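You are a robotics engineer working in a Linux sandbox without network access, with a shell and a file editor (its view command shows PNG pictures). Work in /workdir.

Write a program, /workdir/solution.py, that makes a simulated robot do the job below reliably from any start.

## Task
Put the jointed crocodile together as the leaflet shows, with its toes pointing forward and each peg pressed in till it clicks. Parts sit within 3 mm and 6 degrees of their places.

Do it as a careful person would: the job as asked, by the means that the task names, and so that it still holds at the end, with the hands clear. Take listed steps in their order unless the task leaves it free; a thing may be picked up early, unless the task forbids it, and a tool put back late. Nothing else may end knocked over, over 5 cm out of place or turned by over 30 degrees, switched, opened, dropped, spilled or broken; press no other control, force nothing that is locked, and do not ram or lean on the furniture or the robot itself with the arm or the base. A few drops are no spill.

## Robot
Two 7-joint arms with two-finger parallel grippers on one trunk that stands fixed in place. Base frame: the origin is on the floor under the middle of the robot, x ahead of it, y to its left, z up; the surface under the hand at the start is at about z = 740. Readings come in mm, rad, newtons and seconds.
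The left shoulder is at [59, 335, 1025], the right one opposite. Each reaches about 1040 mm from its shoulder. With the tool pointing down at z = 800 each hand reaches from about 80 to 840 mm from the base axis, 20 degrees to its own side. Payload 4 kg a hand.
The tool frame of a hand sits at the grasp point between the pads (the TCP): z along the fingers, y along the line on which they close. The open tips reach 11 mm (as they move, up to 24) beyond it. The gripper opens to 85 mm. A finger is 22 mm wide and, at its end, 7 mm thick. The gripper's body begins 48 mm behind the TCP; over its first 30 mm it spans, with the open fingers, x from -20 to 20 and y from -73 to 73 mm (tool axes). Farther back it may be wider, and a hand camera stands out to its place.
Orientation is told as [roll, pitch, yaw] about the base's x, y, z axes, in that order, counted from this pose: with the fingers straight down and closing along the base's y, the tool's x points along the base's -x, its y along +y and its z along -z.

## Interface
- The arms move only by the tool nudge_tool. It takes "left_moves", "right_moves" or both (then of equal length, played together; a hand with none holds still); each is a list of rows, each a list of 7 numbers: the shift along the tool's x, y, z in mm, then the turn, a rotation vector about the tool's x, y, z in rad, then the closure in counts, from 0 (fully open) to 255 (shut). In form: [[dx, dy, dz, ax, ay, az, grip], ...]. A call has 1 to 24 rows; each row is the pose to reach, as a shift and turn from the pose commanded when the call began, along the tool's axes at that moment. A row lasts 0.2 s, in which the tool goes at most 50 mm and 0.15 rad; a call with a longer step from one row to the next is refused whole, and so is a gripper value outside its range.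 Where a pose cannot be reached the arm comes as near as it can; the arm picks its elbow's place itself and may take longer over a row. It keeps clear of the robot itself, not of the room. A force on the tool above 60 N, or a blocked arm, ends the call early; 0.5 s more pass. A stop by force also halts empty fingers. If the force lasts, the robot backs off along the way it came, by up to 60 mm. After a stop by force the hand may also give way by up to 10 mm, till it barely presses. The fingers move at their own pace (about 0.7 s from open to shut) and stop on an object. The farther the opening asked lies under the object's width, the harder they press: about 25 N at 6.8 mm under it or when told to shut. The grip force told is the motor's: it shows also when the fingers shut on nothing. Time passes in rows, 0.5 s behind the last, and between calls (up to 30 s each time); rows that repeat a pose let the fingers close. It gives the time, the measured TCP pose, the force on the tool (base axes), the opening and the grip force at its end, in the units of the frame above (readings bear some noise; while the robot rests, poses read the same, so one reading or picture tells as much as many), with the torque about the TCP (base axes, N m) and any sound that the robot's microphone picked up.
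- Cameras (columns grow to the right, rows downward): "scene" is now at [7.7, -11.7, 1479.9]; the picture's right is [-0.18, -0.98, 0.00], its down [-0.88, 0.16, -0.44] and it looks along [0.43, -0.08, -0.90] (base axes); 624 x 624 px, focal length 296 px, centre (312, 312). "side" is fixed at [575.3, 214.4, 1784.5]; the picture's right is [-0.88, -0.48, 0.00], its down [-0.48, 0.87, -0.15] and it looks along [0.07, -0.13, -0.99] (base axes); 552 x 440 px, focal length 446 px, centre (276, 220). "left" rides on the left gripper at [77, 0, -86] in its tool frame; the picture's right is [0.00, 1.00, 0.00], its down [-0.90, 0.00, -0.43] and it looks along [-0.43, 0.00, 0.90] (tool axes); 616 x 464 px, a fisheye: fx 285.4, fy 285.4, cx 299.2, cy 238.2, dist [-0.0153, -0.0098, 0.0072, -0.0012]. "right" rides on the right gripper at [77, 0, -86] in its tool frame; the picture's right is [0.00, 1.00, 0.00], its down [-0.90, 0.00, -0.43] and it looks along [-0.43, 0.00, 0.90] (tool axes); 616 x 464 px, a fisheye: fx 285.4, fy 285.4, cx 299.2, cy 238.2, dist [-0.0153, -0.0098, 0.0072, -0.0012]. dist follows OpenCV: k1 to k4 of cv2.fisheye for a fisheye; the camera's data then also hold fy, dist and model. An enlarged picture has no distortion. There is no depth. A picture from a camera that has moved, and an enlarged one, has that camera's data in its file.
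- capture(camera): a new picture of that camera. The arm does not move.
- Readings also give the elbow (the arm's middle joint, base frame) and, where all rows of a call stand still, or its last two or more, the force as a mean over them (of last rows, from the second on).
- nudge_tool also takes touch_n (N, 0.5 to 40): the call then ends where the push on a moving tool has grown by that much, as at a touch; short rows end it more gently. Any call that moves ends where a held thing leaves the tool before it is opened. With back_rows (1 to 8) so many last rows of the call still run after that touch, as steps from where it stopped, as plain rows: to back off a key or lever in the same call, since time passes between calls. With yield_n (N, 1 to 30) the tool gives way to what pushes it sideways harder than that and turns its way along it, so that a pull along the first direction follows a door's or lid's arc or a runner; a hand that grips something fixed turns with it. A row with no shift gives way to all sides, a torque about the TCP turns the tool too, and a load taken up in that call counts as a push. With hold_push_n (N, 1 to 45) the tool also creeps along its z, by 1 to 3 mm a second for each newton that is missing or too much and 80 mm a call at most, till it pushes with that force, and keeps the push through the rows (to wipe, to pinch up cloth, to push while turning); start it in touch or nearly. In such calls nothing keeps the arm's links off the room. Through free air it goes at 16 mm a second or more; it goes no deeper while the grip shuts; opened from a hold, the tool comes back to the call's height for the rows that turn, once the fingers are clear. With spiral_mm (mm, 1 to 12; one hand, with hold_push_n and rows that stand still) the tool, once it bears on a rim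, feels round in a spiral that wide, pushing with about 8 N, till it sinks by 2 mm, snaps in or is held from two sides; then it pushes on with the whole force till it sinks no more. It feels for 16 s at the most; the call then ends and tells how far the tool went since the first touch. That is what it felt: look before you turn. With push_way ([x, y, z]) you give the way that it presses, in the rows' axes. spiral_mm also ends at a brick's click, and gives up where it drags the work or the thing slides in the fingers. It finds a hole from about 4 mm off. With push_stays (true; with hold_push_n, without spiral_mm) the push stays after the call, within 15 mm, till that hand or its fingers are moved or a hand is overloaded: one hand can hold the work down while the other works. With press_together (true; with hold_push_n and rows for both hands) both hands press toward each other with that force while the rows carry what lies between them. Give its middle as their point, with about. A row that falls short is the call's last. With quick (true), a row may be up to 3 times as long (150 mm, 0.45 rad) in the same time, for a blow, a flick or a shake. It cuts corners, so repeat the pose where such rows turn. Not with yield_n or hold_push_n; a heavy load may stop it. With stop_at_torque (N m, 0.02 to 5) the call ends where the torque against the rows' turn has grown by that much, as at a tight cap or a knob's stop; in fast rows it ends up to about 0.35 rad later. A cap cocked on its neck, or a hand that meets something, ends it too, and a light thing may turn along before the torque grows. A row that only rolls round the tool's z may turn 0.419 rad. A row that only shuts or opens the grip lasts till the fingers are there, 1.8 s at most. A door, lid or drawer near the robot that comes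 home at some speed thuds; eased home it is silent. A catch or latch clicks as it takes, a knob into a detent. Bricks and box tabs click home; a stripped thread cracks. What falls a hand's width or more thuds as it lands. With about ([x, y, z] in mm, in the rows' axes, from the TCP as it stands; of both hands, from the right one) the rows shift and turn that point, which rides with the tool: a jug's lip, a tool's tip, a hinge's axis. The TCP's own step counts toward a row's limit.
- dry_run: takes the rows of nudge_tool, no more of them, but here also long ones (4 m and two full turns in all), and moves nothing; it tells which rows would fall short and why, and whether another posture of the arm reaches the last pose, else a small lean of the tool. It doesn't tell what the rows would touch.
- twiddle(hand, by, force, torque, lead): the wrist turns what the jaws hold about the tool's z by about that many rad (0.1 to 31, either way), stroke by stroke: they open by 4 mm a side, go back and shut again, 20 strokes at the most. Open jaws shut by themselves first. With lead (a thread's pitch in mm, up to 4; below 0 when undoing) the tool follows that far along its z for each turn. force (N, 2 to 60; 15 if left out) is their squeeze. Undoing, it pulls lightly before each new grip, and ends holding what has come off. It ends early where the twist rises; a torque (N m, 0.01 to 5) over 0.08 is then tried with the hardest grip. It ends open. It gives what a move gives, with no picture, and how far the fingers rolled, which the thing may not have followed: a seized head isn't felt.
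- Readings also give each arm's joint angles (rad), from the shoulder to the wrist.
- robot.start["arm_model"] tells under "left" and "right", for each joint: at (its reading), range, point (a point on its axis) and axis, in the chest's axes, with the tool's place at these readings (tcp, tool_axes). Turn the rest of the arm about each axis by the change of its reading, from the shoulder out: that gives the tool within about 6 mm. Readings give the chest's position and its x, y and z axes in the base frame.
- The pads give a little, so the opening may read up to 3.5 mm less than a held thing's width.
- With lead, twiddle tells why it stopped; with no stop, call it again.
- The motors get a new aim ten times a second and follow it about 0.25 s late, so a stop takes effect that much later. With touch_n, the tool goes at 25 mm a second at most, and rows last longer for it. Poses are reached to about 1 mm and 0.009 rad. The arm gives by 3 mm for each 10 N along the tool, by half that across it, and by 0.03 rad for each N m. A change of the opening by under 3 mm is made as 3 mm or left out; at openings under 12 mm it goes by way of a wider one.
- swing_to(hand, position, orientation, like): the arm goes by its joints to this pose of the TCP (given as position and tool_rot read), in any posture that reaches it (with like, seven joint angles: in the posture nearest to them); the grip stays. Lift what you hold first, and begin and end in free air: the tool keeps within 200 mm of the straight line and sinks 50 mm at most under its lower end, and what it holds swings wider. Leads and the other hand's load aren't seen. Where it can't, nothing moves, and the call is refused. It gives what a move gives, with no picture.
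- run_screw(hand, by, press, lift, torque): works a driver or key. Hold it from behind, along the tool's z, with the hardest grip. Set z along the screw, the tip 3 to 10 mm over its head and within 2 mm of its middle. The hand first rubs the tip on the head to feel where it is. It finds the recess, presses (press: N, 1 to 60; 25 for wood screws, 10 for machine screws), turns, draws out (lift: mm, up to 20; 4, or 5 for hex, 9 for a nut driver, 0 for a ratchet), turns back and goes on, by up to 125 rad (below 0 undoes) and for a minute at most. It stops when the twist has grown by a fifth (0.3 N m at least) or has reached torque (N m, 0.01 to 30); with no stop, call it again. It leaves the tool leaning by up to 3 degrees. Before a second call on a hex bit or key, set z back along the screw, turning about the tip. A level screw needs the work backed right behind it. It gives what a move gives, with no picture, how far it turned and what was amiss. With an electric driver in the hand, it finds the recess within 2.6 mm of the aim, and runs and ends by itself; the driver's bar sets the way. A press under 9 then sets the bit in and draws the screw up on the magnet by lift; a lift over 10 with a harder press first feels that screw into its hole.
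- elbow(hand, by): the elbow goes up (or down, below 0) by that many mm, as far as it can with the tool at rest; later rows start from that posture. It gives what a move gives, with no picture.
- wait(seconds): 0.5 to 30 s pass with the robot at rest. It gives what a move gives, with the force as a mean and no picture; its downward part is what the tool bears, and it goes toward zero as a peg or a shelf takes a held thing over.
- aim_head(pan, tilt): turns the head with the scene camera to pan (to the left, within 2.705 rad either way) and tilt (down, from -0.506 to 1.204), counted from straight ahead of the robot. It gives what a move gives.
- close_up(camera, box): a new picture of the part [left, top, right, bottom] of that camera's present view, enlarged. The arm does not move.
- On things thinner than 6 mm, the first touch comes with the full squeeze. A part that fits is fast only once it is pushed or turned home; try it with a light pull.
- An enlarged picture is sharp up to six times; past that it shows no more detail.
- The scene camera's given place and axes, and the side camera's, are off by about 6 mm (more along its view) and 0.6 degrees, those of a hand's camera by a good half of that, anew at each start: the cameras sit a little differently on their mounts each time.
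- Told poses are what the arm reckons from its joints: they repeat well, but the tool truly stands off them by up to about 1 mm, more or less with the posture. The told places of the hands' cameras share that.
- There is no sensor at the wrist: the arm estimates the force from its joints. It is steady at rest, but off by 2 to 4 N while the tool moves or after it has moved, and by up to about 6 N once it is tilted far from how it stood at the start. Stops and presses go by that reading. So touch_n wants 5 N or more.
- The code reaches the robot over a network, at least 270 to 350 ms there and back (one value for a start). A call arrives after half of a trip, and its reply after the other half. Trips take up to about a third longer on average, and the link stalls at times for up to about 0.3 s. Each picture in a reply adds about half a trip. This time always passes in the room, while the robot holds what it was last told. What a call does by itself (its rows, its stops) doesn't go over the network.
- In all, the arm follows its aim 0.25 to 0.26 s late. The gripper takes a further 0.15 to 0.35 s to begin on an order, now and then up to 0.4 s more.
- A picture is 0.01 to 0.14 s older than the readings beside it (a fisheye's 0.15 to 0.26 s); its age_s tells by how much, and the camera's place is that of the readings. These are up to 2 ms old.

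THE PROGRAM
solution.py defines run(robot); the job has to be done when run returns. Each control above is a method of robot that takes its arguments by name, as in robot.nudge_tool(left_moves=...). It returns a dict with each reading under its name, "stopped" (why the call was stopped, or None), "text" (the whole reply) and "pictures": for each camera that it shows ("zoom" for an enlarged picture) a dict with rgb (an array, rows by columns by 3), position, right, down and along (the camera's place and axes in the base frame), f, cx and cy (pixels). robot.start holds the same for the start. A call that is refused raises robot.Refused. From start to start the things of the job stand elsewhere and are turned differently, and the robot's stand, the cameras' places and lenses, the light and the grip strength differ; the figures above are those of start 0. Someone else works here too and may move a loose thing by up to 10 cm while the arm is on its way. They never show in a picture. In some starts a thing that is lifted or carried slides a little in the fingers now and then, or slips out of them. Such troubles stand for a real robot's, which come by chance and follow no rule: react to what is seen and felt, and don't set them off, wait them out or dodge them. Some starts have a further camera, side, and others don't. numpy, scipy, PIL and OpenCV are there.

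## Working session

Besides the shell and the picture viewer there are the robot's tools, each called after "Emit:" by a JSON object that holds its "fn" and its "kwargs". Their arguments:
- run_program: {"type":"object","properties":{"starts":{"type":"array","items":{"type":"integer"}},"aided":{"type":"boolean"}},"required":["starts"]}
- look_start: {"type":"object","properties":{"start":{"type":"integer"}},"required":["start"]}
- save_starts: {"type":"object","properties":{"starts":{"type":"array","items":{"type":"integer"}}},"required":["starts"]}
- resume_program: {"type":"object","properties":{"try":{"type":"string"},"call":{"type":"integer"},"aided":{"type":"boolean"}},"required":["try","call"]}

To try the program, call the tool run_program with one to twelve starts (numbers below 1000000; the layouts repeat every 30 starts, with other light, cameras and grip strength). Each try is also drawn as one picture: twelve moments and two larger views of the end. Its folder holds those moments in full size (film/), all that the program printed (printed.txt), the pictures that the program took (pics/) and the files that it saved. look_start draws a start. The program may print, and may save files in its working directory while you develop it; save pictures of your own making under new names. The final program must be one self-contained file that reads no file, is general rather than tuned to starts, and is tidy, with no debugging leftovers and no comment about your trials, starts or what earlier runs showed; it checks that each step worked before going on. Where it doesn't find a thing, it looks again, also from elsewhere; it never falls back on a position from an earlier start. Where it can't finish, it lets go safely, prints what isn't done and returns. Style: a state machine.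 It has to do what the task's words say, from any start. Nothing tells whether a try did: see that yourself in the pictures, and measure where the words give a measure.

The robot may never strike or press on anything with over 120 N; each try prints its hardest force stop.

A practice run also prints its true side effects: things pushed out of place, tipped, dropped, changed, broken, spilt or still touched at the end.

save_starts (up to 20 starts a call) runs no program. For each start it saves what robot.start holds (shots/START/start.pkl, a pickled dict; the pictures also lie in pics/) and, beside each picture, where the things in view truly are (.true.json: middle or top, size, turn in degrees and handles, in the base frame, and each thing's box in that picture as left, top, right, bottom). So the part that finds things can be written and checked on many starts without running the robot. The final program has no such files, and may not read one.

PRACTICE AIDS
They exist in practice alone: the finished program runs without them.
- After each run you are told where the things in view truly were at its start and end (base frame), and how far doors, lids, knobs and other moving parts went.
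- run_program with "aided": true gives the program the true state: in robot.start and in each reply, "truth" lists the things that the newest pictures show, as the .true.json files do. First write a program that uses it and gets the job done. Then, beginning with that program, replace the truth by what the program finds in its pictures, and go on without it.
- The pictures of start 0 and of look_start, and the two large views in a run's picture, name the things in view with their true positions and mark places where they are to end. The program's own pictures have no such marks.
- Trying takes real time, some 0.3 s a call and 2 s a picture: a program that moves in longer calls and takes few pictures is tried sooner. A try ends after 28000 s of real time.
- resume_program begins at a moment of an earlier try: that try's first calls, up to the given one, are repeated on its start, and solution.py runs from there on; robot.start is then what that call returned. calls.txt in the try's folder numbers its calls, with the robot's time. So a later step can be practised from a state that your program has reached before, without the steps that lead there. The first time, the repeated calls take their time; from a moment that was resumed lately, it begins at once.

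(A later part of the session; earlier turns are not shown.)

```bash
cd /workdir; ls; ls src tools; wc -l src/*
```

```text
__pycache__
data
pics
runs
shots
solution.py
src
start0
tools
view
src:
10_geometry.py
20_shapes.py
30_fit.py
40_search.py
50_arm.py
60_bench.py
70_plan.py
80_crew.py
90_job.py

tools:
ba.py
ba2.py
base.py
build.sh
dev.py
exp1.py
exp2.py
exp3.py
exp4.py
exp5.py
fitmodel.py
fitpeg.py
hull.py
lay.py
lib.py
log.py
model0.py
orb.py
sheet.py
t1.py
t10.py
t11.py
t2.py
t3.py
t4.py
t5.py
t6.py
t7.py
t8.py
t9.py
t9b.py
   94 src/10_geometry.py
  229 src/20_shapes.py
  230 src/30_fit.py
  146 src/40_search.py
  288 src/50_arm.py
  208 src/60_bench.py
  188 src/70_plan.py
  331 src/80_crew.py
  269 src/90_job.py
 1983 total
```

```bash
cd /workdir; cat src/00* 2>/dev/null; cat src/10* src/20*
```

```text
"""Puts the jointed crocodile together: head, chest, hip, upper tail and tail tip, each
pinned with a peg, and then the four legs.

The parts are found with the head's camera and measured with the hands' cameras, by
fitting their known shapes to the pictures. The steps are the states of Job, at the end.
"""

from collections import Counter
from contextlib import suppress
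from enum import Enum
from functools import cache, cached_property, lru_cache
from itertools import product

import cv2
import numpy as np
from scipy.optimize import least_squares
from scipy.sparse.csgraph import dijkstra
from scipy.spatial import ConvexHull
from scipy.spatial.transform import Rotation

# ---------------------------------------------------------------------------
# Poses: 4 x 4 matrices, lengths in mm
# ---------------------------------------------------------------------------

UP = np.array([0.0, 0.0, 1.0])
LEVEL = np.array([1.0, 1.0, 0.0])
TABLE_TOP = 740.0


def pose(position=(0, 0, 0), turn=(0, 0, 0)):
    """The pose with this position and rotation (a matrix or a rotation vector)."""
    turn = np.asarray(turn, float)
    result = np.eye(4)
    result[:3, :3] = turn if turn.ndim == 2 else Rotation.from_rotvec(turn).as_matrix()
    result[:3, 3] = position
    return result


def flat(x, y, z, yaw):
    return pose((x, y, z), (0, 0, yaw))


def raised(frame, height):
    return pose(UP * height) @ frame


def at_height(frame, height):
    return raised(frame, height - frame[2, 3])


def inverse(frame):
    back = frame[:3, :3].T
    return pose(-back @ frame[:3, 3], back)


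def apply(frame, points):
    return np.asarray(points, float) @ frame[:3, :3].T + frame[:3, 3]


def turn_of(frame):
    return Rotation.from_matrix(frame[:3, :3]).as_rotvec()


def yaw_of(frame):
    return np.arctan2(frame[1, 0], frame[0, 0])


def wrap(angle):
    return (angle + np.pi) % (2 * np.pi) - np.pi


def length(vector):
    return np.linalg.norm(vector, axis=-1)


def unit(vector):
    return vector / np.maximum(length(vector), 1e-9)[..., None]


def angle_between(first, second):
    return length(turn_of(inverse(first) @ second))


def near(frame, place, distance, degrees):
    return length((frame - place)[:3, 3]) < distance and angle_between(frame, place) < np.radians(degrees)


def crossing(starts, points):
    """The point nearest to the lines from these starts through these points."""
    ways = unit(np.subtract(points, starts))
    across = np.eye(3) - ways[:, :, None] * ways[:, None, :]
    return np.linalg.lstsq(np.vstack(across), np.einsum("nij,nj->ni", across, starts).ravel(), rcond=None)[0]


# ---------------------------------------------------------------------------
# The parts' shapes. Each is a union of convex solids. A part's x runs toward
# the tail and its z up; its origin lies on the table under its front hole (the
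# head's only hole, a leg's knob). A peg lies with its x toward its head, and
# its origin is on the table under the place where its head and shaft meet.
# ---------------------------------------------------------------------------


def circle(x, y, z, radius, count):
    angles = np.arange(count) * 2 * np.pi / count
    return np.c_[x + radius * np.cos(angles), y + radius * np.sin(angles), np.full(count, z)]


def posts(bottom, *rows):
    """The corners of a solid spanned by upright posts (x, y, top[, radius])."""
    tops = np.vstack([circle(*row, 32) if len(row) == 4 else [row] for row in rows])
    return np.vstack([tops, tops * [1, 1, 0] + [0, 0, bottom]])


def mirrored(corners):
    return corners * [1, -1, 1]


def whole(corners):
    return np.vstack([corners, mirrored(corners)])


def turned(*profile):
    """The corners of a solid of revolution with this profile of (z, radius)."""
    return np.vstack([circle(0, 0, z, radius, 32) for z, radius in profile])


def block(xs, ys, zs):
    return np.array([(x, y, z) for x in xs for y in ys for z in zs], float)


class Shape:
    """Convex solids, and the rims of the holes in them as (x, y, z, radius)."""

    def __init__(self, wood, solids, holes=()):
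        self.wood = wood
        self.solids = solids
        self.holes = holes
        self.faces = [np.unique(ConvexHull(solid).equations.round(5), axis=0) for solid in solids]
        self.corners = np.vstack(solids)
        self.middle = (self.corners.min(0) + self.corners.max(0)) / 2
        self.radius = length(self.corners - self.middle).max()

    @cached_property
    def skin(self):
        """Points strewn over the solids' edges and faces."""
        lines = [np.linspace(solid[first], solid[second], int(length(solid[first] - solid[second]) / 4) + 2)
                 for solid in self.solids for first, second, _ in ConvexHull(solid).simplices]
        points = np.vstack(self.solids + lines)
        return points[np.unique(points.round(), axis=0, return_index=True)[1]]

    def distance(self, points):
        """About how far each point is from the shape; below zero inside it."""
        return np.min([(points @ faces[:, :3].T + faces[:, 3]).max(-1) for faces in self.faces], 0)

    def depth(self, eye, rays):
        """How far along each ray the shape begins; infinite where the ray misses it."""
        nearest = np.full(len(rays), np.inf)
        close = length(np.cross(rays, self.middle - eye)) < self.radius
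        if close.any():
            for faces in self.faces:
                slope = rays[close] @ faces[:, :3].T
                reach = -(faces[:, :3] @ eye + faces[:, 3]) / np.where(slope == 0, 1e-12, slope)
                enter = np.where(slope < 0, reach, -np.inf).max(1)
                leave = np.where(slope < 0, np.inf, reach).min(1)
                hit = (enter < leave) & (leave > 0)
                nearest[close] = np.minimum(nearest[close], np.where(hit, enter, np.inf))
        return nearest


class Thing:
    """A shape at a pose."""

    def __init__(self, kind, frame, shape=None):
        self.kind = kind
        self.frame = frame
        self.shape = shape or SHAPES[kind]

    @property
    def middle(self):
        return apply(self.frame, self.shape.middle)

    @property
    def skin(self):
        return apply(self.frame, self.shape.skin)

    @property
    def tilt(self):
        """The angle by which it is off its usual way of lying."""
        return np.arcsin(min(abs(self.frame[2, 0]), 1)) if self.kind == "peg" else np.arccos(np.clip(self.frame[2, 2], -1, 1))

    @property
    def upright(self):
        """Whether it lies on the table in its usual way."""
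        return self.tilt < 0.12 and abs(self.middle[2] - self.shape.middle[2] - TABLE_TOP) < 3

    def at(self, frame):
        return Thing(self.kind, frame, self.shape)

    def moved(self, step):
        """Shifted by the first three of these numbers and turned about its middle by the others."""
        return self.at(pose(self.middle + step[:3], step[3:]) @ pose(-self.middle) @ self.frame)

    def depth(self, eye, rays):
        return self.shape.depth(apply(inverse(self.frame), eye), rays @ self.frame[:3, :3])

    def distance(self, points):
        return self.shape.distance(apply(inverse(self.frame), points))


def lying(kind, spot, yaw):
    """A part that lies upright on the table with its middle over this spot."""
    return Thing(kind, flat(*spot[:2], TABLE_TOP, yaw) @ pose(-SHAPES[kind].middle * LEVEL))


def settled(part):
    return lying(part.kind, part.middle, yaw_of(part.frame)) if part.upright else part


def clearance(points, things, enough):
    """The least distance from these points to these things, where it is less than enough."""
    least = enough
    for thing in things:
        near = points[length(points - thing.middle) < thing.shape.radius + enough]
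        if len(near):
            least = min(least, thing.distance(near).min())
    return least


def body(wood, pitch, socket, middle, flank):
    """A body piece: its upper lug, its middle, its two flanks, and its lower lug if it has one."""
    solids = [whole(posts(10.2, (0, 0, 22.5, 11), (0, 0, 23.5, 8), (12, 11, 22.5))),
              whole(posts(0, *middle)), posts(0, *flank), mirrored(posts(0, *flank))]
    holes = [(0, 0, 23.4, 3.3)]
    if pitch:
        solids.append(posts(0, (pitch, 0, 10, 11)))
        holes.append((pitch, 0, 10, 3.3))
    if socket:
        holes += [(socket, side * SOCKET_Y, 22.9, 5.5) for side in (1, -1)]
    return Shape(wood, solids, holes)


def head():
    cheek = posts(0, (-14, 23, 19.8), (-2.1, 22.1, 19.7), (-1.3, 11.5, 23.2), (-14, 11.5, 23.5), (-1.8, 17, 22.7))
    sections = [
        [(-96.2, 0.6, 14.8), (-94.1, 7.3, 14.6), (-88.9, 11.4, 13.6), (-83, 12.5, 13.1), (-66, 11.3, 12.9),
         (-90, 5, 18), (-66, 7, 18)],
        [(-66, 11.3, 12.9), (-58, 12.1, 13.4), (-66, 7, 18), (-58, 7.5, 18)],
        [(-58, 12.1, 13.4), (-48, 14.8, 15), (-58, 7.5, 18), (-48, 10, 20)],
        [(-48, 14.8, 15), (-32.3, 21.2, 17.9), (-26.1, 22.9, 19.6), (-11.5, 22.9, 19.1), (-34, 13, 26),
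         (-11.5, 16, 23.6)]]
    solids = [whole(posts(0, *rows)) for rows in sections]
    return Shape("red", solids + [cheek, mirrored(cheek), posts(0, (0, 0, 10, 11))], [(0, 0, 10, 3.3)])


def leg(side):
    elbow = [(9.4, 28.8, 16, 7), (9, 28.5, 18.5, 4.8), (-0.1, 26.7, 16.2)]
    solids = [
        posts(10.6, (0, 0, 20.4, 5)),
        posts(10.6, (-2.6, 0, 20.4), (2.6, 0, 20.4), (-2.6, 11, 20.3), (2.6, 11, 20.3)),
        posts(0, (-6.4, 9.7, 18.1), (-7.1, 13, 18), (-6.5, 15.9, 18), (6.6, 9.8, 18.5), (0, 13.1, 19.8, 4.5), *elbow),
        posts(0, (-9.4, 36.9, 15.2), (-0.3, 47.4, 13.4), (-4.5, 41.5, 16.9, 4), *elbow),
        posts(0, (-17.5, 40.1, 14.5, 2.9), (-5, 40.4, 15.8, 3), (-17.2, 40, 16.4, 1.3)),
        posts(0, (-13.9, 49.7, 11.1, 2.9), (-5, 41.5, 15.3, 3), (-13.8, 49.6, 14.2, 1.3)),
        posts(0, (-5.1, 54.7, 8.9, 2.8), (-3.1, 42, 14, 2.9), (-5.1, 54.5, 12.1, 1.3))]
    return Shape("orange", [solid * [1, side, 1] for solid in solids])


PITCH = {"head": 0, "chest": 56, "hip": 56, "upper tail": 50}
SOCKET_X = {"chest": 30, "hip": 26}
SOCKET_Y = 19
LUG_TOP = 23.4
PEG_SHAFT, PEG_HEAD, PEG_RADIUS = 21.5, 13.4, 6.5
PEG_AXIS = pose((0, 0, PEG_RADIUS), (0, np.pi / 2, 0))

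SHAPES = {
    "head": head(),
    "chest": body("tan", PITCH["chest"], SOCKET_X["chest"],
                  [(11.4, 26.2, 20.7), (14.4, 27.9, 19.5), (44.5, 27.9, 19.5), (11.5, 18, 23.5), (44.5, 18, 23.5)],
                  [(1.3, 11.3, 23.4), (2.1, 21.7, 20.6), (14.2, 27.9, 19.2), (53.5, 27.9, 19.7), (54.7, 11.5, 23),
                   (54, 20, 23.3), (1.9, 18, 22.9)]),
    "hip": body("red", PITCH["hip"], SOCKET_X["hip"],
                [(11.5, 27.9, 19.6), (42, 27.9, 19), (44.5, 27, 20.6), (11.5, 18, 23.5), (44.5, 18, 23.5)],
                [(1.4, 11.3, 22.8), (2.6, 27.9, 19.5), (42.1, 27.9, 19), (53.6, 24.5, 20.2), (54.7, 11.5, 23.1),
                 (54.1, 19, 23), (2, 20, 23.1)]),
    "upper tail": body("tan", PITCH["upper tail"], None,
                       [(11.5, 21.9, 18.7), (38.5, 18.5, 18.3), (11.5, 16, 22.9), (38.5, 13, 23.1)],
                       [(1.4, 11.3, 23.4), (2.1, 23.3, 19.1), (48.3, 17.2, 17.7), (48.7, 11.6, 22.8), (1.7, 17, 22.8)]),
    "tail tip": body("red", None, None,
                     [(11.5, 15.5, 19.6), (50.1, 10.2, 15.1), (93, 3.1, 10.3), (11.5, 8, 23.5), (35, 8, 21.2),
                      (60, 5, 17.5), (92.9, 1, 14.3)],
                     [(1.3, 11.4, 22.7), (1.8, 16.8, 18.8), (20.1, 14.3, 16.8), (20, 9, 21)]),
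    "right leg": leg(1),
    "left leg": leg(-1),
    "peg": Shape("dark", [apply(PEG_AXIS, turned((0, PEG_RADIUS), (9.2, PEG_RADIUS), (12, 4.6), (PEG_HEAD, 1.3))),
                          apply(PEG_AXIS, turned((0, 3), (-19, 3), (-PEG_SHAFT, 1.65)))]),
}


def tip_reach(gap):
    """How far the fingertips reach beyond the TCP at this opening."""
    return np.sqrt(57.15 ** 2 - (gap / 2 - 5.5) ** 2) - 32.8


def slab(x, ys, zs):
    return block((-x, x), ys, zs)


@cache
def gripper(gap):
    """The fingers and the gripper's body in the tool's axes, a little oversize."""
    tip, inner = tip_reach(gap), gap / 2
    pad = slab(11.5, (inner, inner + 8), (tip + 0.5, tip - 38))
    knuckle = np.vstack([slab(8, (inner + 7,), (tip - 8,)), slab(14, (inner + 1, inner + 18), (tip - 38,)),
                         slab(14, (inner + 1, inner + 33), (tip - 55,))])
    links = np.vstack([slab(20, (inner + 2, inner + 35), (tip - 42,)), slab(20, (0, 70), (-70,))])
    solids = [pad, knuckle, links]
    return Shape("plastic", solids + [mirrored(solid) for solid in solids] + [slab(24, (-45, 45), (-46, -80))])


WRIST = Shape("plastic", [slab(40, (-45, 45), (-80, -115)), block((-62, 75), (-48, 48), (-115, -300)),
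                          block((30, 100), (-20, 20), (-72, -115))])
```

```bash
cd /workdir; cat src/30* src/40*
```

```text
# ---------------------------------------------------------------------------
# Measuring a known thing: its outline is laid on the edges in a picture
# ---------------------------------------------------------------------------


class View:
    """An enlarged (pinhole) picture and the pose of its camera."""

    def __init__(self, picture, frame, blockers=()):
        self.image = picture["rgb"].astype(np.float32)
        self.frame = frame
        self.eye = frame[:3, 3]
        self.focal = picture["f"]
        self.centre = np.array([picture["cx"], picture["cy"]]) - 0.5
        self.size = np.array(self.image.shape[1::-1])
        self.blockers = list(blockers)

    def project(self, points):
        local = (points - self.eye) @ self.frame[:3, :3]
        return self.centre + self.focal * local[..., :2] / np.maximum(local[..., 2:], 1)

    def rays(self, pixels):
        local = (pixels - self.centre) / self.focal
        return unit(np.concatenate([local, np.ones_like(local[..., :1])], -1)) @ self.frame[:3, :3].T

    def meets(self, pixel, height):
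        """Where a pixel's ray comes down to this height."""
        ray = self.rays(pixel)
        return self.eye + ray * (height - self.eye[2]) / min(ray[2], -0.05)

    def holds(self, pixels, margin=0):
        return ((pixels >= margin) & (pixels <= self.size - 1 - margin)).all(-1)

    def sample(self, pixels):
        return cv2.remap(self.image, pixels.astype(np.float32), None, cv2.INTER_LINEAR,
                         borderMode=cv2.BORDER_REPLICATE)

    def scale(self, point):
        """Pixels per mm at a point."""
        return self.focal / max((point - self.eye) @ self.frame[:3, 2], 1)

    def mask(self, things):
        result = np.zeros(self.image.shape[:2], np.uint8)
        for thing in things:
            fill(result, [self.project(apply(thing.frame, solid)) for solid in thing.shape.solids])
        return result > 0


def fill(image, clouds):
    """Paints the convex hull of each cloud of pixels."""
    for cloud in clouds:
        hull = cv2.convexHull(np.clip(cloud * 16, -1e6, 1e6).round().astype(np.int32))
        cv2.fillConvexPoly(image, hull, 1, shift=4)


def rim(view, thing, solid, spacing):
    """Points along a solid's silhouette, with their outward normals in the picture."""
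    pixels = view.project(apply(thing.frame, solid))
    first = cv2.convexHull(pixels.astype(np.float32), returnPoints=False)[:, 0]
    second = np.roll(first, -1)
    steps = pixels[second] - pixels[first]
    ends = np.cumsum(length(steps))
    marks = np.arange(spacing / 2, ends[-1], spacing)
    edge = np.searchsorted(ends, marks)
    share = ((ends[edge] - marks) / length(steps)[edge])[:, None]
    points = solid[first[edge]] * share + solid[second[edge]] * (1 - share)
    return points, unit(steps[edge])[:, ::-1] * [1, -1]


def nearest(view, things, pixels):
    """For each pixel, the depth and index of the first of these things on its ray."""
    rays = view.rays(pixels)
    depths = np.array([thing.depth(view.eye, rays) for thing in things] + [np.full(len(rays), 1e6)])
    return depths.min(0), depths.argmin(0)


BARE, HOLE = -1, -2


def outline(view, thing, others):
    """The visible outline: its points on the thing, their normals in the picture,
    and what lies beyond each (an index into others, BARE or HOLE)."""
    scale = view.scale(thing.middle)
    spacing = max(3.0, scale * min(1.2, thing.shape.radius / 25))
    rims = [rim(view, thing, solid, spacing) for solid in thing.shape.solids]
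    points, normals = (np.vstack(column) for column in zip(*rims))
    pixels = view.project(apply(thing.frame, points))
    keep = view.holds(pixels, 4)
    for gap in (0.1, 1.0):
        keep[keep] = np.isinf(thing.depth(view.eye, view.rays(pixels[keep] + normals[keep] * gap * scale)))
    points, normals, pixels = points[keep], normals[keep], pixels[keep]
    distance = length(apply(thing.frame, points) - view.eye)
    inner, _ = nearest(view, others, pixels - normals * scale)
    outer, beyond = nearest(view, others, pixels + normals * scale)
    _, hider = nearest(view, view.blockers, pixels + normals * scale)
    alike = np.array([other.shape.wood == thing.shape.wood for other in others] + [False])
    keep = (inner > distance - 1) & (outer > distance - 1) & ~alike[beyond] & (hider == len(view.blockers))
    found = [(points[keep], normals[keep], np.where(beyond == len(others), BARE, beyond)[keep])]
    for x, y, z, radius in thing.shape.holes:
        ring = circle(x, y, z, radius, 20)
        spots = apply(thing.frame, ring)
        pixels = view.project(spots)
        along = unit(np.roll(pixels, -1, 0) - np.roll(pixels, 1, 0))
        inward = along[:, ::-1] * [1, -1]
        inward *= np.sign(((pixels.mean(0) - pixels) * inward).sum(1))[:, None]
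        front, _ = nearest(view, [thing] + others + view.blockers, pixels)
        keep = view.holds(pixels, 4) & (front > length(spots - view.eye) - 3)
        found.append((ring[keep], inward[keep], np.full(keep.sum(), HOLE)))
    return tuple(np.concatenate(column) for column in zip(*found))


def median_colour(pixels):
    pixels = pixels.reshape(-1, 3)
    return np.median(pixels, 0) if len(pixels) else np.zeros(3)


def contrast(inside, outside):
    """Colour weights that tell two colours apart whatever their shading; the step comes to 1."""
    spread = 64 * np.eye(3) + 0.03 * (np.outer(inside, inside) + np.outer(outside, outside))
    weights = np.linalg.solve(spread, inside - outside)
    return weights / max(weights @ (inside - outside), 0.3)


class Edges:
    """Where a thing's outline is seen: for each of its points, a plane through the camera."""

    def __init__(self, view, thing, others, reach):
        points, normals, beyond = outline(view, thing, others)
        self.view = view
        self.tolerance = max(reach / 4, 0.5 / view.scale(thing.middle))
        self.expected = len(points)
        self.points, self.planes = points, np.zeros((0, 3))
        if not len(points):
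            return
        scale = view.scale(thing.middle)
        pixels = view.project(apply(thing.frame, points))
        span = int(np.ceil(reach * scale)) + 1
        offsets = np.arange(-span - 4, span + 5)
        along = normals[:, ::-1] * [1, -1]
        lines = pixels[:, None] + normals[:, None] * offsets[:, None]
        profiles = np.mean([view.sample(lines + along[:, None] * side) for side in (-2, -1, 0, 1, 2)], 0)
        inside = median_colour(view.image[view.mask([thing]) & ~view.mask(view.blockers)])
        signal = np.zeros(profiles.shape[:2], np.float32)
        for kind in np.unique(beyond):
            rows = beyond == kind
            if kind == HOLE:
                weights = inside / (0.7 * inside @ inside + 1)
            else:
                weights = contrast(inside, median_colour(profiles[rows, -3:]))
            signal[rows] = profiles[rows] @ weights
        drop = cv2.filter2D(signal, -1, np.array([[0.1, 0.3, 0.35, 0, -0.35, -0.3, -0.1]], np.float32))
        drop, offsets = drop[:, 3:-3], offsets[3:-3]
        peak = (drop[:, 1:-1] >= drop[:, :-2]) & (drop[:, 1:-1] > drop[:, 2:])
        merit = peak * drop[:, 1:-1] / (1 + 0.7 * (offsets[1:-1] / span) ** 2)
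        rows, best = np.arange(len(drop)), merit.argmax(1) + 1
        before, top, after = (drop[rows, best + step] for step in (-1, 0, 1))
        shift = offsets[best] + 0.5 * (before - after) / np.minimum(before - 2 * top + after, -1e-6)
        seen = merit.max(1) > 0.1
        spots = (pixels + normals * shift[:, None])[seen]
        self.points = points[seen]
        planes = unit(np.cross(view.rays(spots + along[seen]), view.rays(spots)))
        self.planes = planes @ view.frame[:3, :3]

    def misses(self, frame, camera=None):
        """How far (mm) each point lies off its plane, with the thing at this pose."""
        camera = self.view.frame if camera is None else camera
        return (apply(inverse(camera) @ frame, self.points) * self.planes).sum(1)

    def strain(self, frame):
        """The misses, weighted so that stray edges count for little."""
        misses = self.misses(frame) / self.tolerance
        return np.sign(misses) * np.sqrt(np.log1p(misses ** 2) * 40 / max(len(misses), 40))

    def support(self, frame):
        """The share of the expected outline that is seen in its place."""
        return (np.abs(self.misses(frame)) < 2.5 * self.tolerance).sum() / max(self.expected, 20)


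# How far a thing may well be from its given pose, as a step of Thing.moved.
ON_TABLE = np.array([10, 10, 0.1, 0.001, 0.001, 0.3])
LOOSE_FIT = np.array([3, 3, 5, 0.02, 0.02, 0.1])
ANY_WAY = np.array([10, 10, 10, 0.4, 0.4, 0.4])
IN_HAND = np.array([1.5, 1.5, 0.3, 0.003, 0.003, 0.05])
PEG_IN_HAND = np.array([1.5, 1.5, 1.5, 0.015, 0.015, 0.015])


def refine(views, thing, others, slack, reaches=(4, 2, 0.8)):
    """The support for the pose that fits these views best, and the thing at that pose."""
    def strain(trial):
        frame = thing.moved(trial * slack).frame
        return np.concatenate([seen.strain(frame) for seen in edges] + [trial])

    step, found = np.zeros(6), thing
    for reach in reaches:
        edges = [Edges(view, found, others, reach) for view in views]
        step = least_squares(strain, step, max_nfev=15).x
        found = thing.moved(step * slack)
    return np.mean([seen.support(found.frame) for seen in edges]), found


def hand_eye(sightings, thing):
    """From pairs of a view and the thing as fitted to it: the correction of the camera's
    pose that makes them agree, and how far (mm) they then still disagree."""
    slack = np.r_[4, 4, 4, 0.01, 0.01, 0.01, ON_TABLE]
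    edges = [Edges(view, found, [], 0.8) for view, found in sightings]
    sound = [np.abs(seen.misses(found.frame)) < 0.5 for seen, (_, found) in zip(edges, sightings)]

    def misses(trial):
        step = trial * slack
        fix, frame = pose(step[:3], step[3:6]), thing.moved(step[6:]).frame
        return np.concatenate([seen.misses(frame, seen.view.frame @ fix)[keep] for seen, keep in zip(edges, sound)])

    best = least_squares(lambda trial: np.r_[misses(trial), trial], np.zeros(12)).x
    return pose(*(best * slack)[:6].reshape(2, 3)), np.sqrt(np.mean(misses(best) ** 2))


def true_camera(camera, believed, true):
    """The pose from which the true points look as the believed ones do from this camera."""
    slack = np.r_[8, 8, 8, 0.012, 0.012, 0.012]
    rays = unit(apply(inverse(camera), believed))

    def candidate(trial):
        return camera @ pose(*(trial * slack).reshape(2, 3))

    def misses(trial):
        return np.r_[np.cross(rays, apply(inverse(candidate(trial)), true)).ravel(), trial]

    return candidate(least_squares(misses, np.zeros(6), loss="soft_l1", f_scale=2).x)


# ---------------------------------------------------------------------------
# Finding things by their colour and silhouette
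# ---------------------------------------------------------------------------

# Mean and spread of each surface's tint (see tints), and how its three numbers go together.
SURFACES = {
    "table": ((0.0, 0.0, 0.0), (0.03, 0.03, 0.35), (0.0, 0.2, 0.0)),
    "worn": ((0.08, -0.02, 0.2), (0.035, 0.03, 0.3), (-0.2, 0.2, 0.0)),
    "other": ((0.13, -0.23, 0.4), (0.045, 0.07, 0.9), (0.3, 0.0, 0.0)),
    "tan": ((0.22, 0.02, 0.6), (0.055, 0.075, 0.42), (0.8, -0.4, -0.4)),
    "dark": ((0.37, -0.03, -0.35), (0.075, 0.07, 0.35), (0.6, 0.0, 0.0)),
    "red": ((0.57, 0.08, -0.08), (0.065, 0.07, 0.35), (0.75, 0.0, 0.0)),
    "orange": ((0.57, 0.31, 0.22), (0.09, 0.08, 0.35), (0.5, -0.3, 0.0)),
}


def tints(view):
    """For each pixel: redness, yellowness and brightness, as log ratios to the green table top."""
    red, green, blue = np.log(cv2.GaussianBlur(view.image, (0, 0), 1.2) + 8).transpose(2, 0, 1)
    tint = np.dstack([red - green, green - blue, green])
    greenness = green - (red + blue) / 2
    painted = (greenness > 0.085) & (greenness < 0.26) & (green < 5.3) & ~view.mask(view.blockers)
    return tint - median_colour(tint[painted][::5])


@lru_cache(maxsize=4)
def surfaces(view):
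    """For each kind of surface, a map of the chance that a pixel shows it."""
    tint, odds = tints(view), {}
    for name, (mean, spread, (first, second, third)) in SURFACES.items():
        together = np.array([[1, first, second], [first, 1, third], [second, third, 1]])
        root = np.linalg.cholesky(together * np.outer(spread, spread))
        distance = np.square((tint - np.float32(mean)) @ np.linalg.inv(root).T.astype(np.float32)).sum(2)
        odds[name] = (1 + distance / 8) ** -5.5 / np.float32(np.prod(np.diag(root)))
    odds["table"] += odds.pop("worn")
    odds["other"] += 4
    glaring = (view.image[..., 0] > 240) & (tint[..., 0] < 0.25) & (tint[..., 1] < 0.15)
    odds["tan"][glaring] += 1e4
    total = sum(odds.values())
    return {name: value / total for name, value in odds.items()}


def blobs(view, kinds, known):
    """The spots where the view shows about as much of these kinds' wood as one of them has."""
    wood, radius = SHAPES[kinds[0]].wood, max(SHAPES[kind].radius for kind in kinds)
    shown = np.uint8((surfaces(view)[wood] > 0.5) & ~view.mask(view.blockers + known))
    _, _, boxes, centres = cv2.connectedComponentsWithStats(cv2.morphologyEx(shown, cv2.MORPH_OPEN, np.ones((3, 3))))
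    spots = [view.meets(centre, TABLE_TOP + 10) for centre in centres[1:]]
    return [spot for spot, area in zip(spots, boxes[1:, -1]) if 0.2 < area / (view.scale(spot) * radius) ** 2 < 6]


class Patch:
    """The wood of these kinds round a spot in a view, at one pixel to the mm."""

    def __init__(self, view, kinds, known, spot, reach):
        self.view, self.spot, self.centre, self.zoom = view, spot, view.project(spot), 1 / view.scale(spot)
        self.small = int(1.2 * max(SHAPES[kind].radius for kind in kinds) + 5)
        self.large = self.small + reach
        shares, hidden = surfaces(view), view.mask(view.blockers + known)
        own = shares[SHAPES[kinds[0]].wood]
        warp = np.c_[self.zoom * np.eye(2), self.large - self.zoom * self.centre]
        self.own, self.unfit = (cv2.warpAffine(np.where(hidden, 0.4, share).astype(np.float32), warp,
                                               (2 * self.large + 1,) * 2, borderValue=0.4)
                                for share in (own, own + 0.5 * shares["other"]))

    def stencil(self, thing, radius):
        """Weights that take the mean over the thing's silhouette, and over a band round it."""
        inside = np.zeros((2 * radius + 1,) * 2, np.uint8)
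        fill(inside, [(self.view.project(apply(thing.frame, solid)) - self.centre) * self.zoom + radius
                      for solid in thing.shape.solids])
        return (np.float32(mask / max(mask.sum(), 1)) for mask in (inside, cv2.dilate(inside, np.ones((7, 7))) - inside))

    def likeness(self, thing):
        inside, band = self.stencil(thing, self.large)
        return (self.own * inside).sum() - (self.unfit * band).sum()

    def match(self, thing):
        """The best likeness as a thing at the spot slides sideways, and the thing there."""
        inside, band = self.stencil(thing, self.small)
        likeness = cv2.matchTemplate(self.own, inside, cv2.TM_CCORR) - cv2.matchTemplate(self.unfit, band, cv2.TM_CCORR)
        _, best, _, corner = cv2.minMaxLoc(likeness)
        pixel = self.centre + (np.array(corner) + self.small - self.large) / self.zoom
        return best, thing.at(pose(self.view.meets(pixel, self.spot[2]) - self.spot) @ thing.frame)


def score_of(entry):
    return entry[0]


def shortlist(guesses, count):
    """Of these pairs of a likeness and a thing, the best things that differ clearly."""
    chosen = []
    for likeness, guess in sorted(guesses, key=score_of, reverse=True):
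        if likeness < 0.25 or len(chosen) == count:
            break
        if not any(old.kind == guess.kind and angle_between(old.frame, guess.frame) < 0.7 for old in chosen):
            chosen.append(guess)
    return chosen


def seek(view, thing, reach, turns=(0, 0.2, -0.2, 0.4, -0.4)):
    """The best likeness of a thing that may have slid this far and turned a little, and the thing there."""
    patch = Patch(view, [thing.kind], [], thing.middle, reach)
    return max((patch.match(thing.moved(np.r_[np.zeros(5), turn])) for turn in turns), key=score_of)


def recognize(view, kinds, known, spot):
    """The score of the upright part that explains a blob best, and that part."""
    patch = Patch(view, kinds, known, spot, 30)
    guesses = [patch.match(lying(kind, spot, yaw)) for kind in kinds for yaw in np.arange(30) * np.pi / 15]
    fits = [refine([view], guess, [], ON_TABLE, (4, 2, 1)) for guess in shortlist(guesses, 3)]
    return max([((patch.likeness(found) + support) / 2, found) for support, found in fits] + [(0, None)], key=score_of)


@cache
def attitudes(kind):
    """Poses of a part about its middle, spread over all the ways that it may lie."""
    angles = [(roll, pitch, yaw) for pitch in np.linspace(-np.pi / 2, np.pi / 2, 9)
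              for roll in np.linspace(0, 2 * np.pi, 1 if kind == "peg" else max(2 * round(8 * np.cos(pitch)), 1), False)
              for yaw in np.arange(24) * np.pi / 12]
    return [pose(turn=turn) @ pose(-SHAPES[kind].middle) for turn in Rotation.from_euler("xyz", angles).as_matrix()]


def study(views, kinds, others, spot):
    """Like recognize, but from several views, for a part that may lie any way up and on top of others."""
    known = [other for other in others if other.shape.wood == SHAPES[kinds[0]].wood]
    eyes = np.array([view.eye for view in views])
    centres = [min(blobs(view, kinds, known), key=lambda blob: length(blob - spot), default=spot) for view in views]
    middle = crossing(eyes, centres)
    if length(middle - spot) < 45 and middle[2] > TABLE_TOP:
        spot = middle
    patches = [Patch(view, kinds, known, spot, 18) for view in views]
    things = [Thing(kind, pose(spot) @ attitude) for kind in kinds for attitude in attitudes(kind)]
    guesses = []
    for thing in sorted(things, key=lambda thing: -patches[0].match(thing)[0])[:200]:
        likenesses, places = zip(*(patch.match(thing) for patch in patches))
        thing.frame = pose(crossing(eyes, [place.middle for place in places]) - spot) @ thing.frame
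        guesses.append((np.mean(likenesses), thing))
    scored = [(0, None)]
    for guess in shortlist(guesses, 8):
        support, found = refine(views, guess, others, ANY_WAY, (6, 4, 2, 1))
        if abs(found.skin[:, 2].min() - TABLE_TOP - 16) < 20:
            scored.append(((np.mean([patch.likeness(found) for patch in patches]) + support) / 2, settled(found)))
    return max(scored, key=score_of)
```

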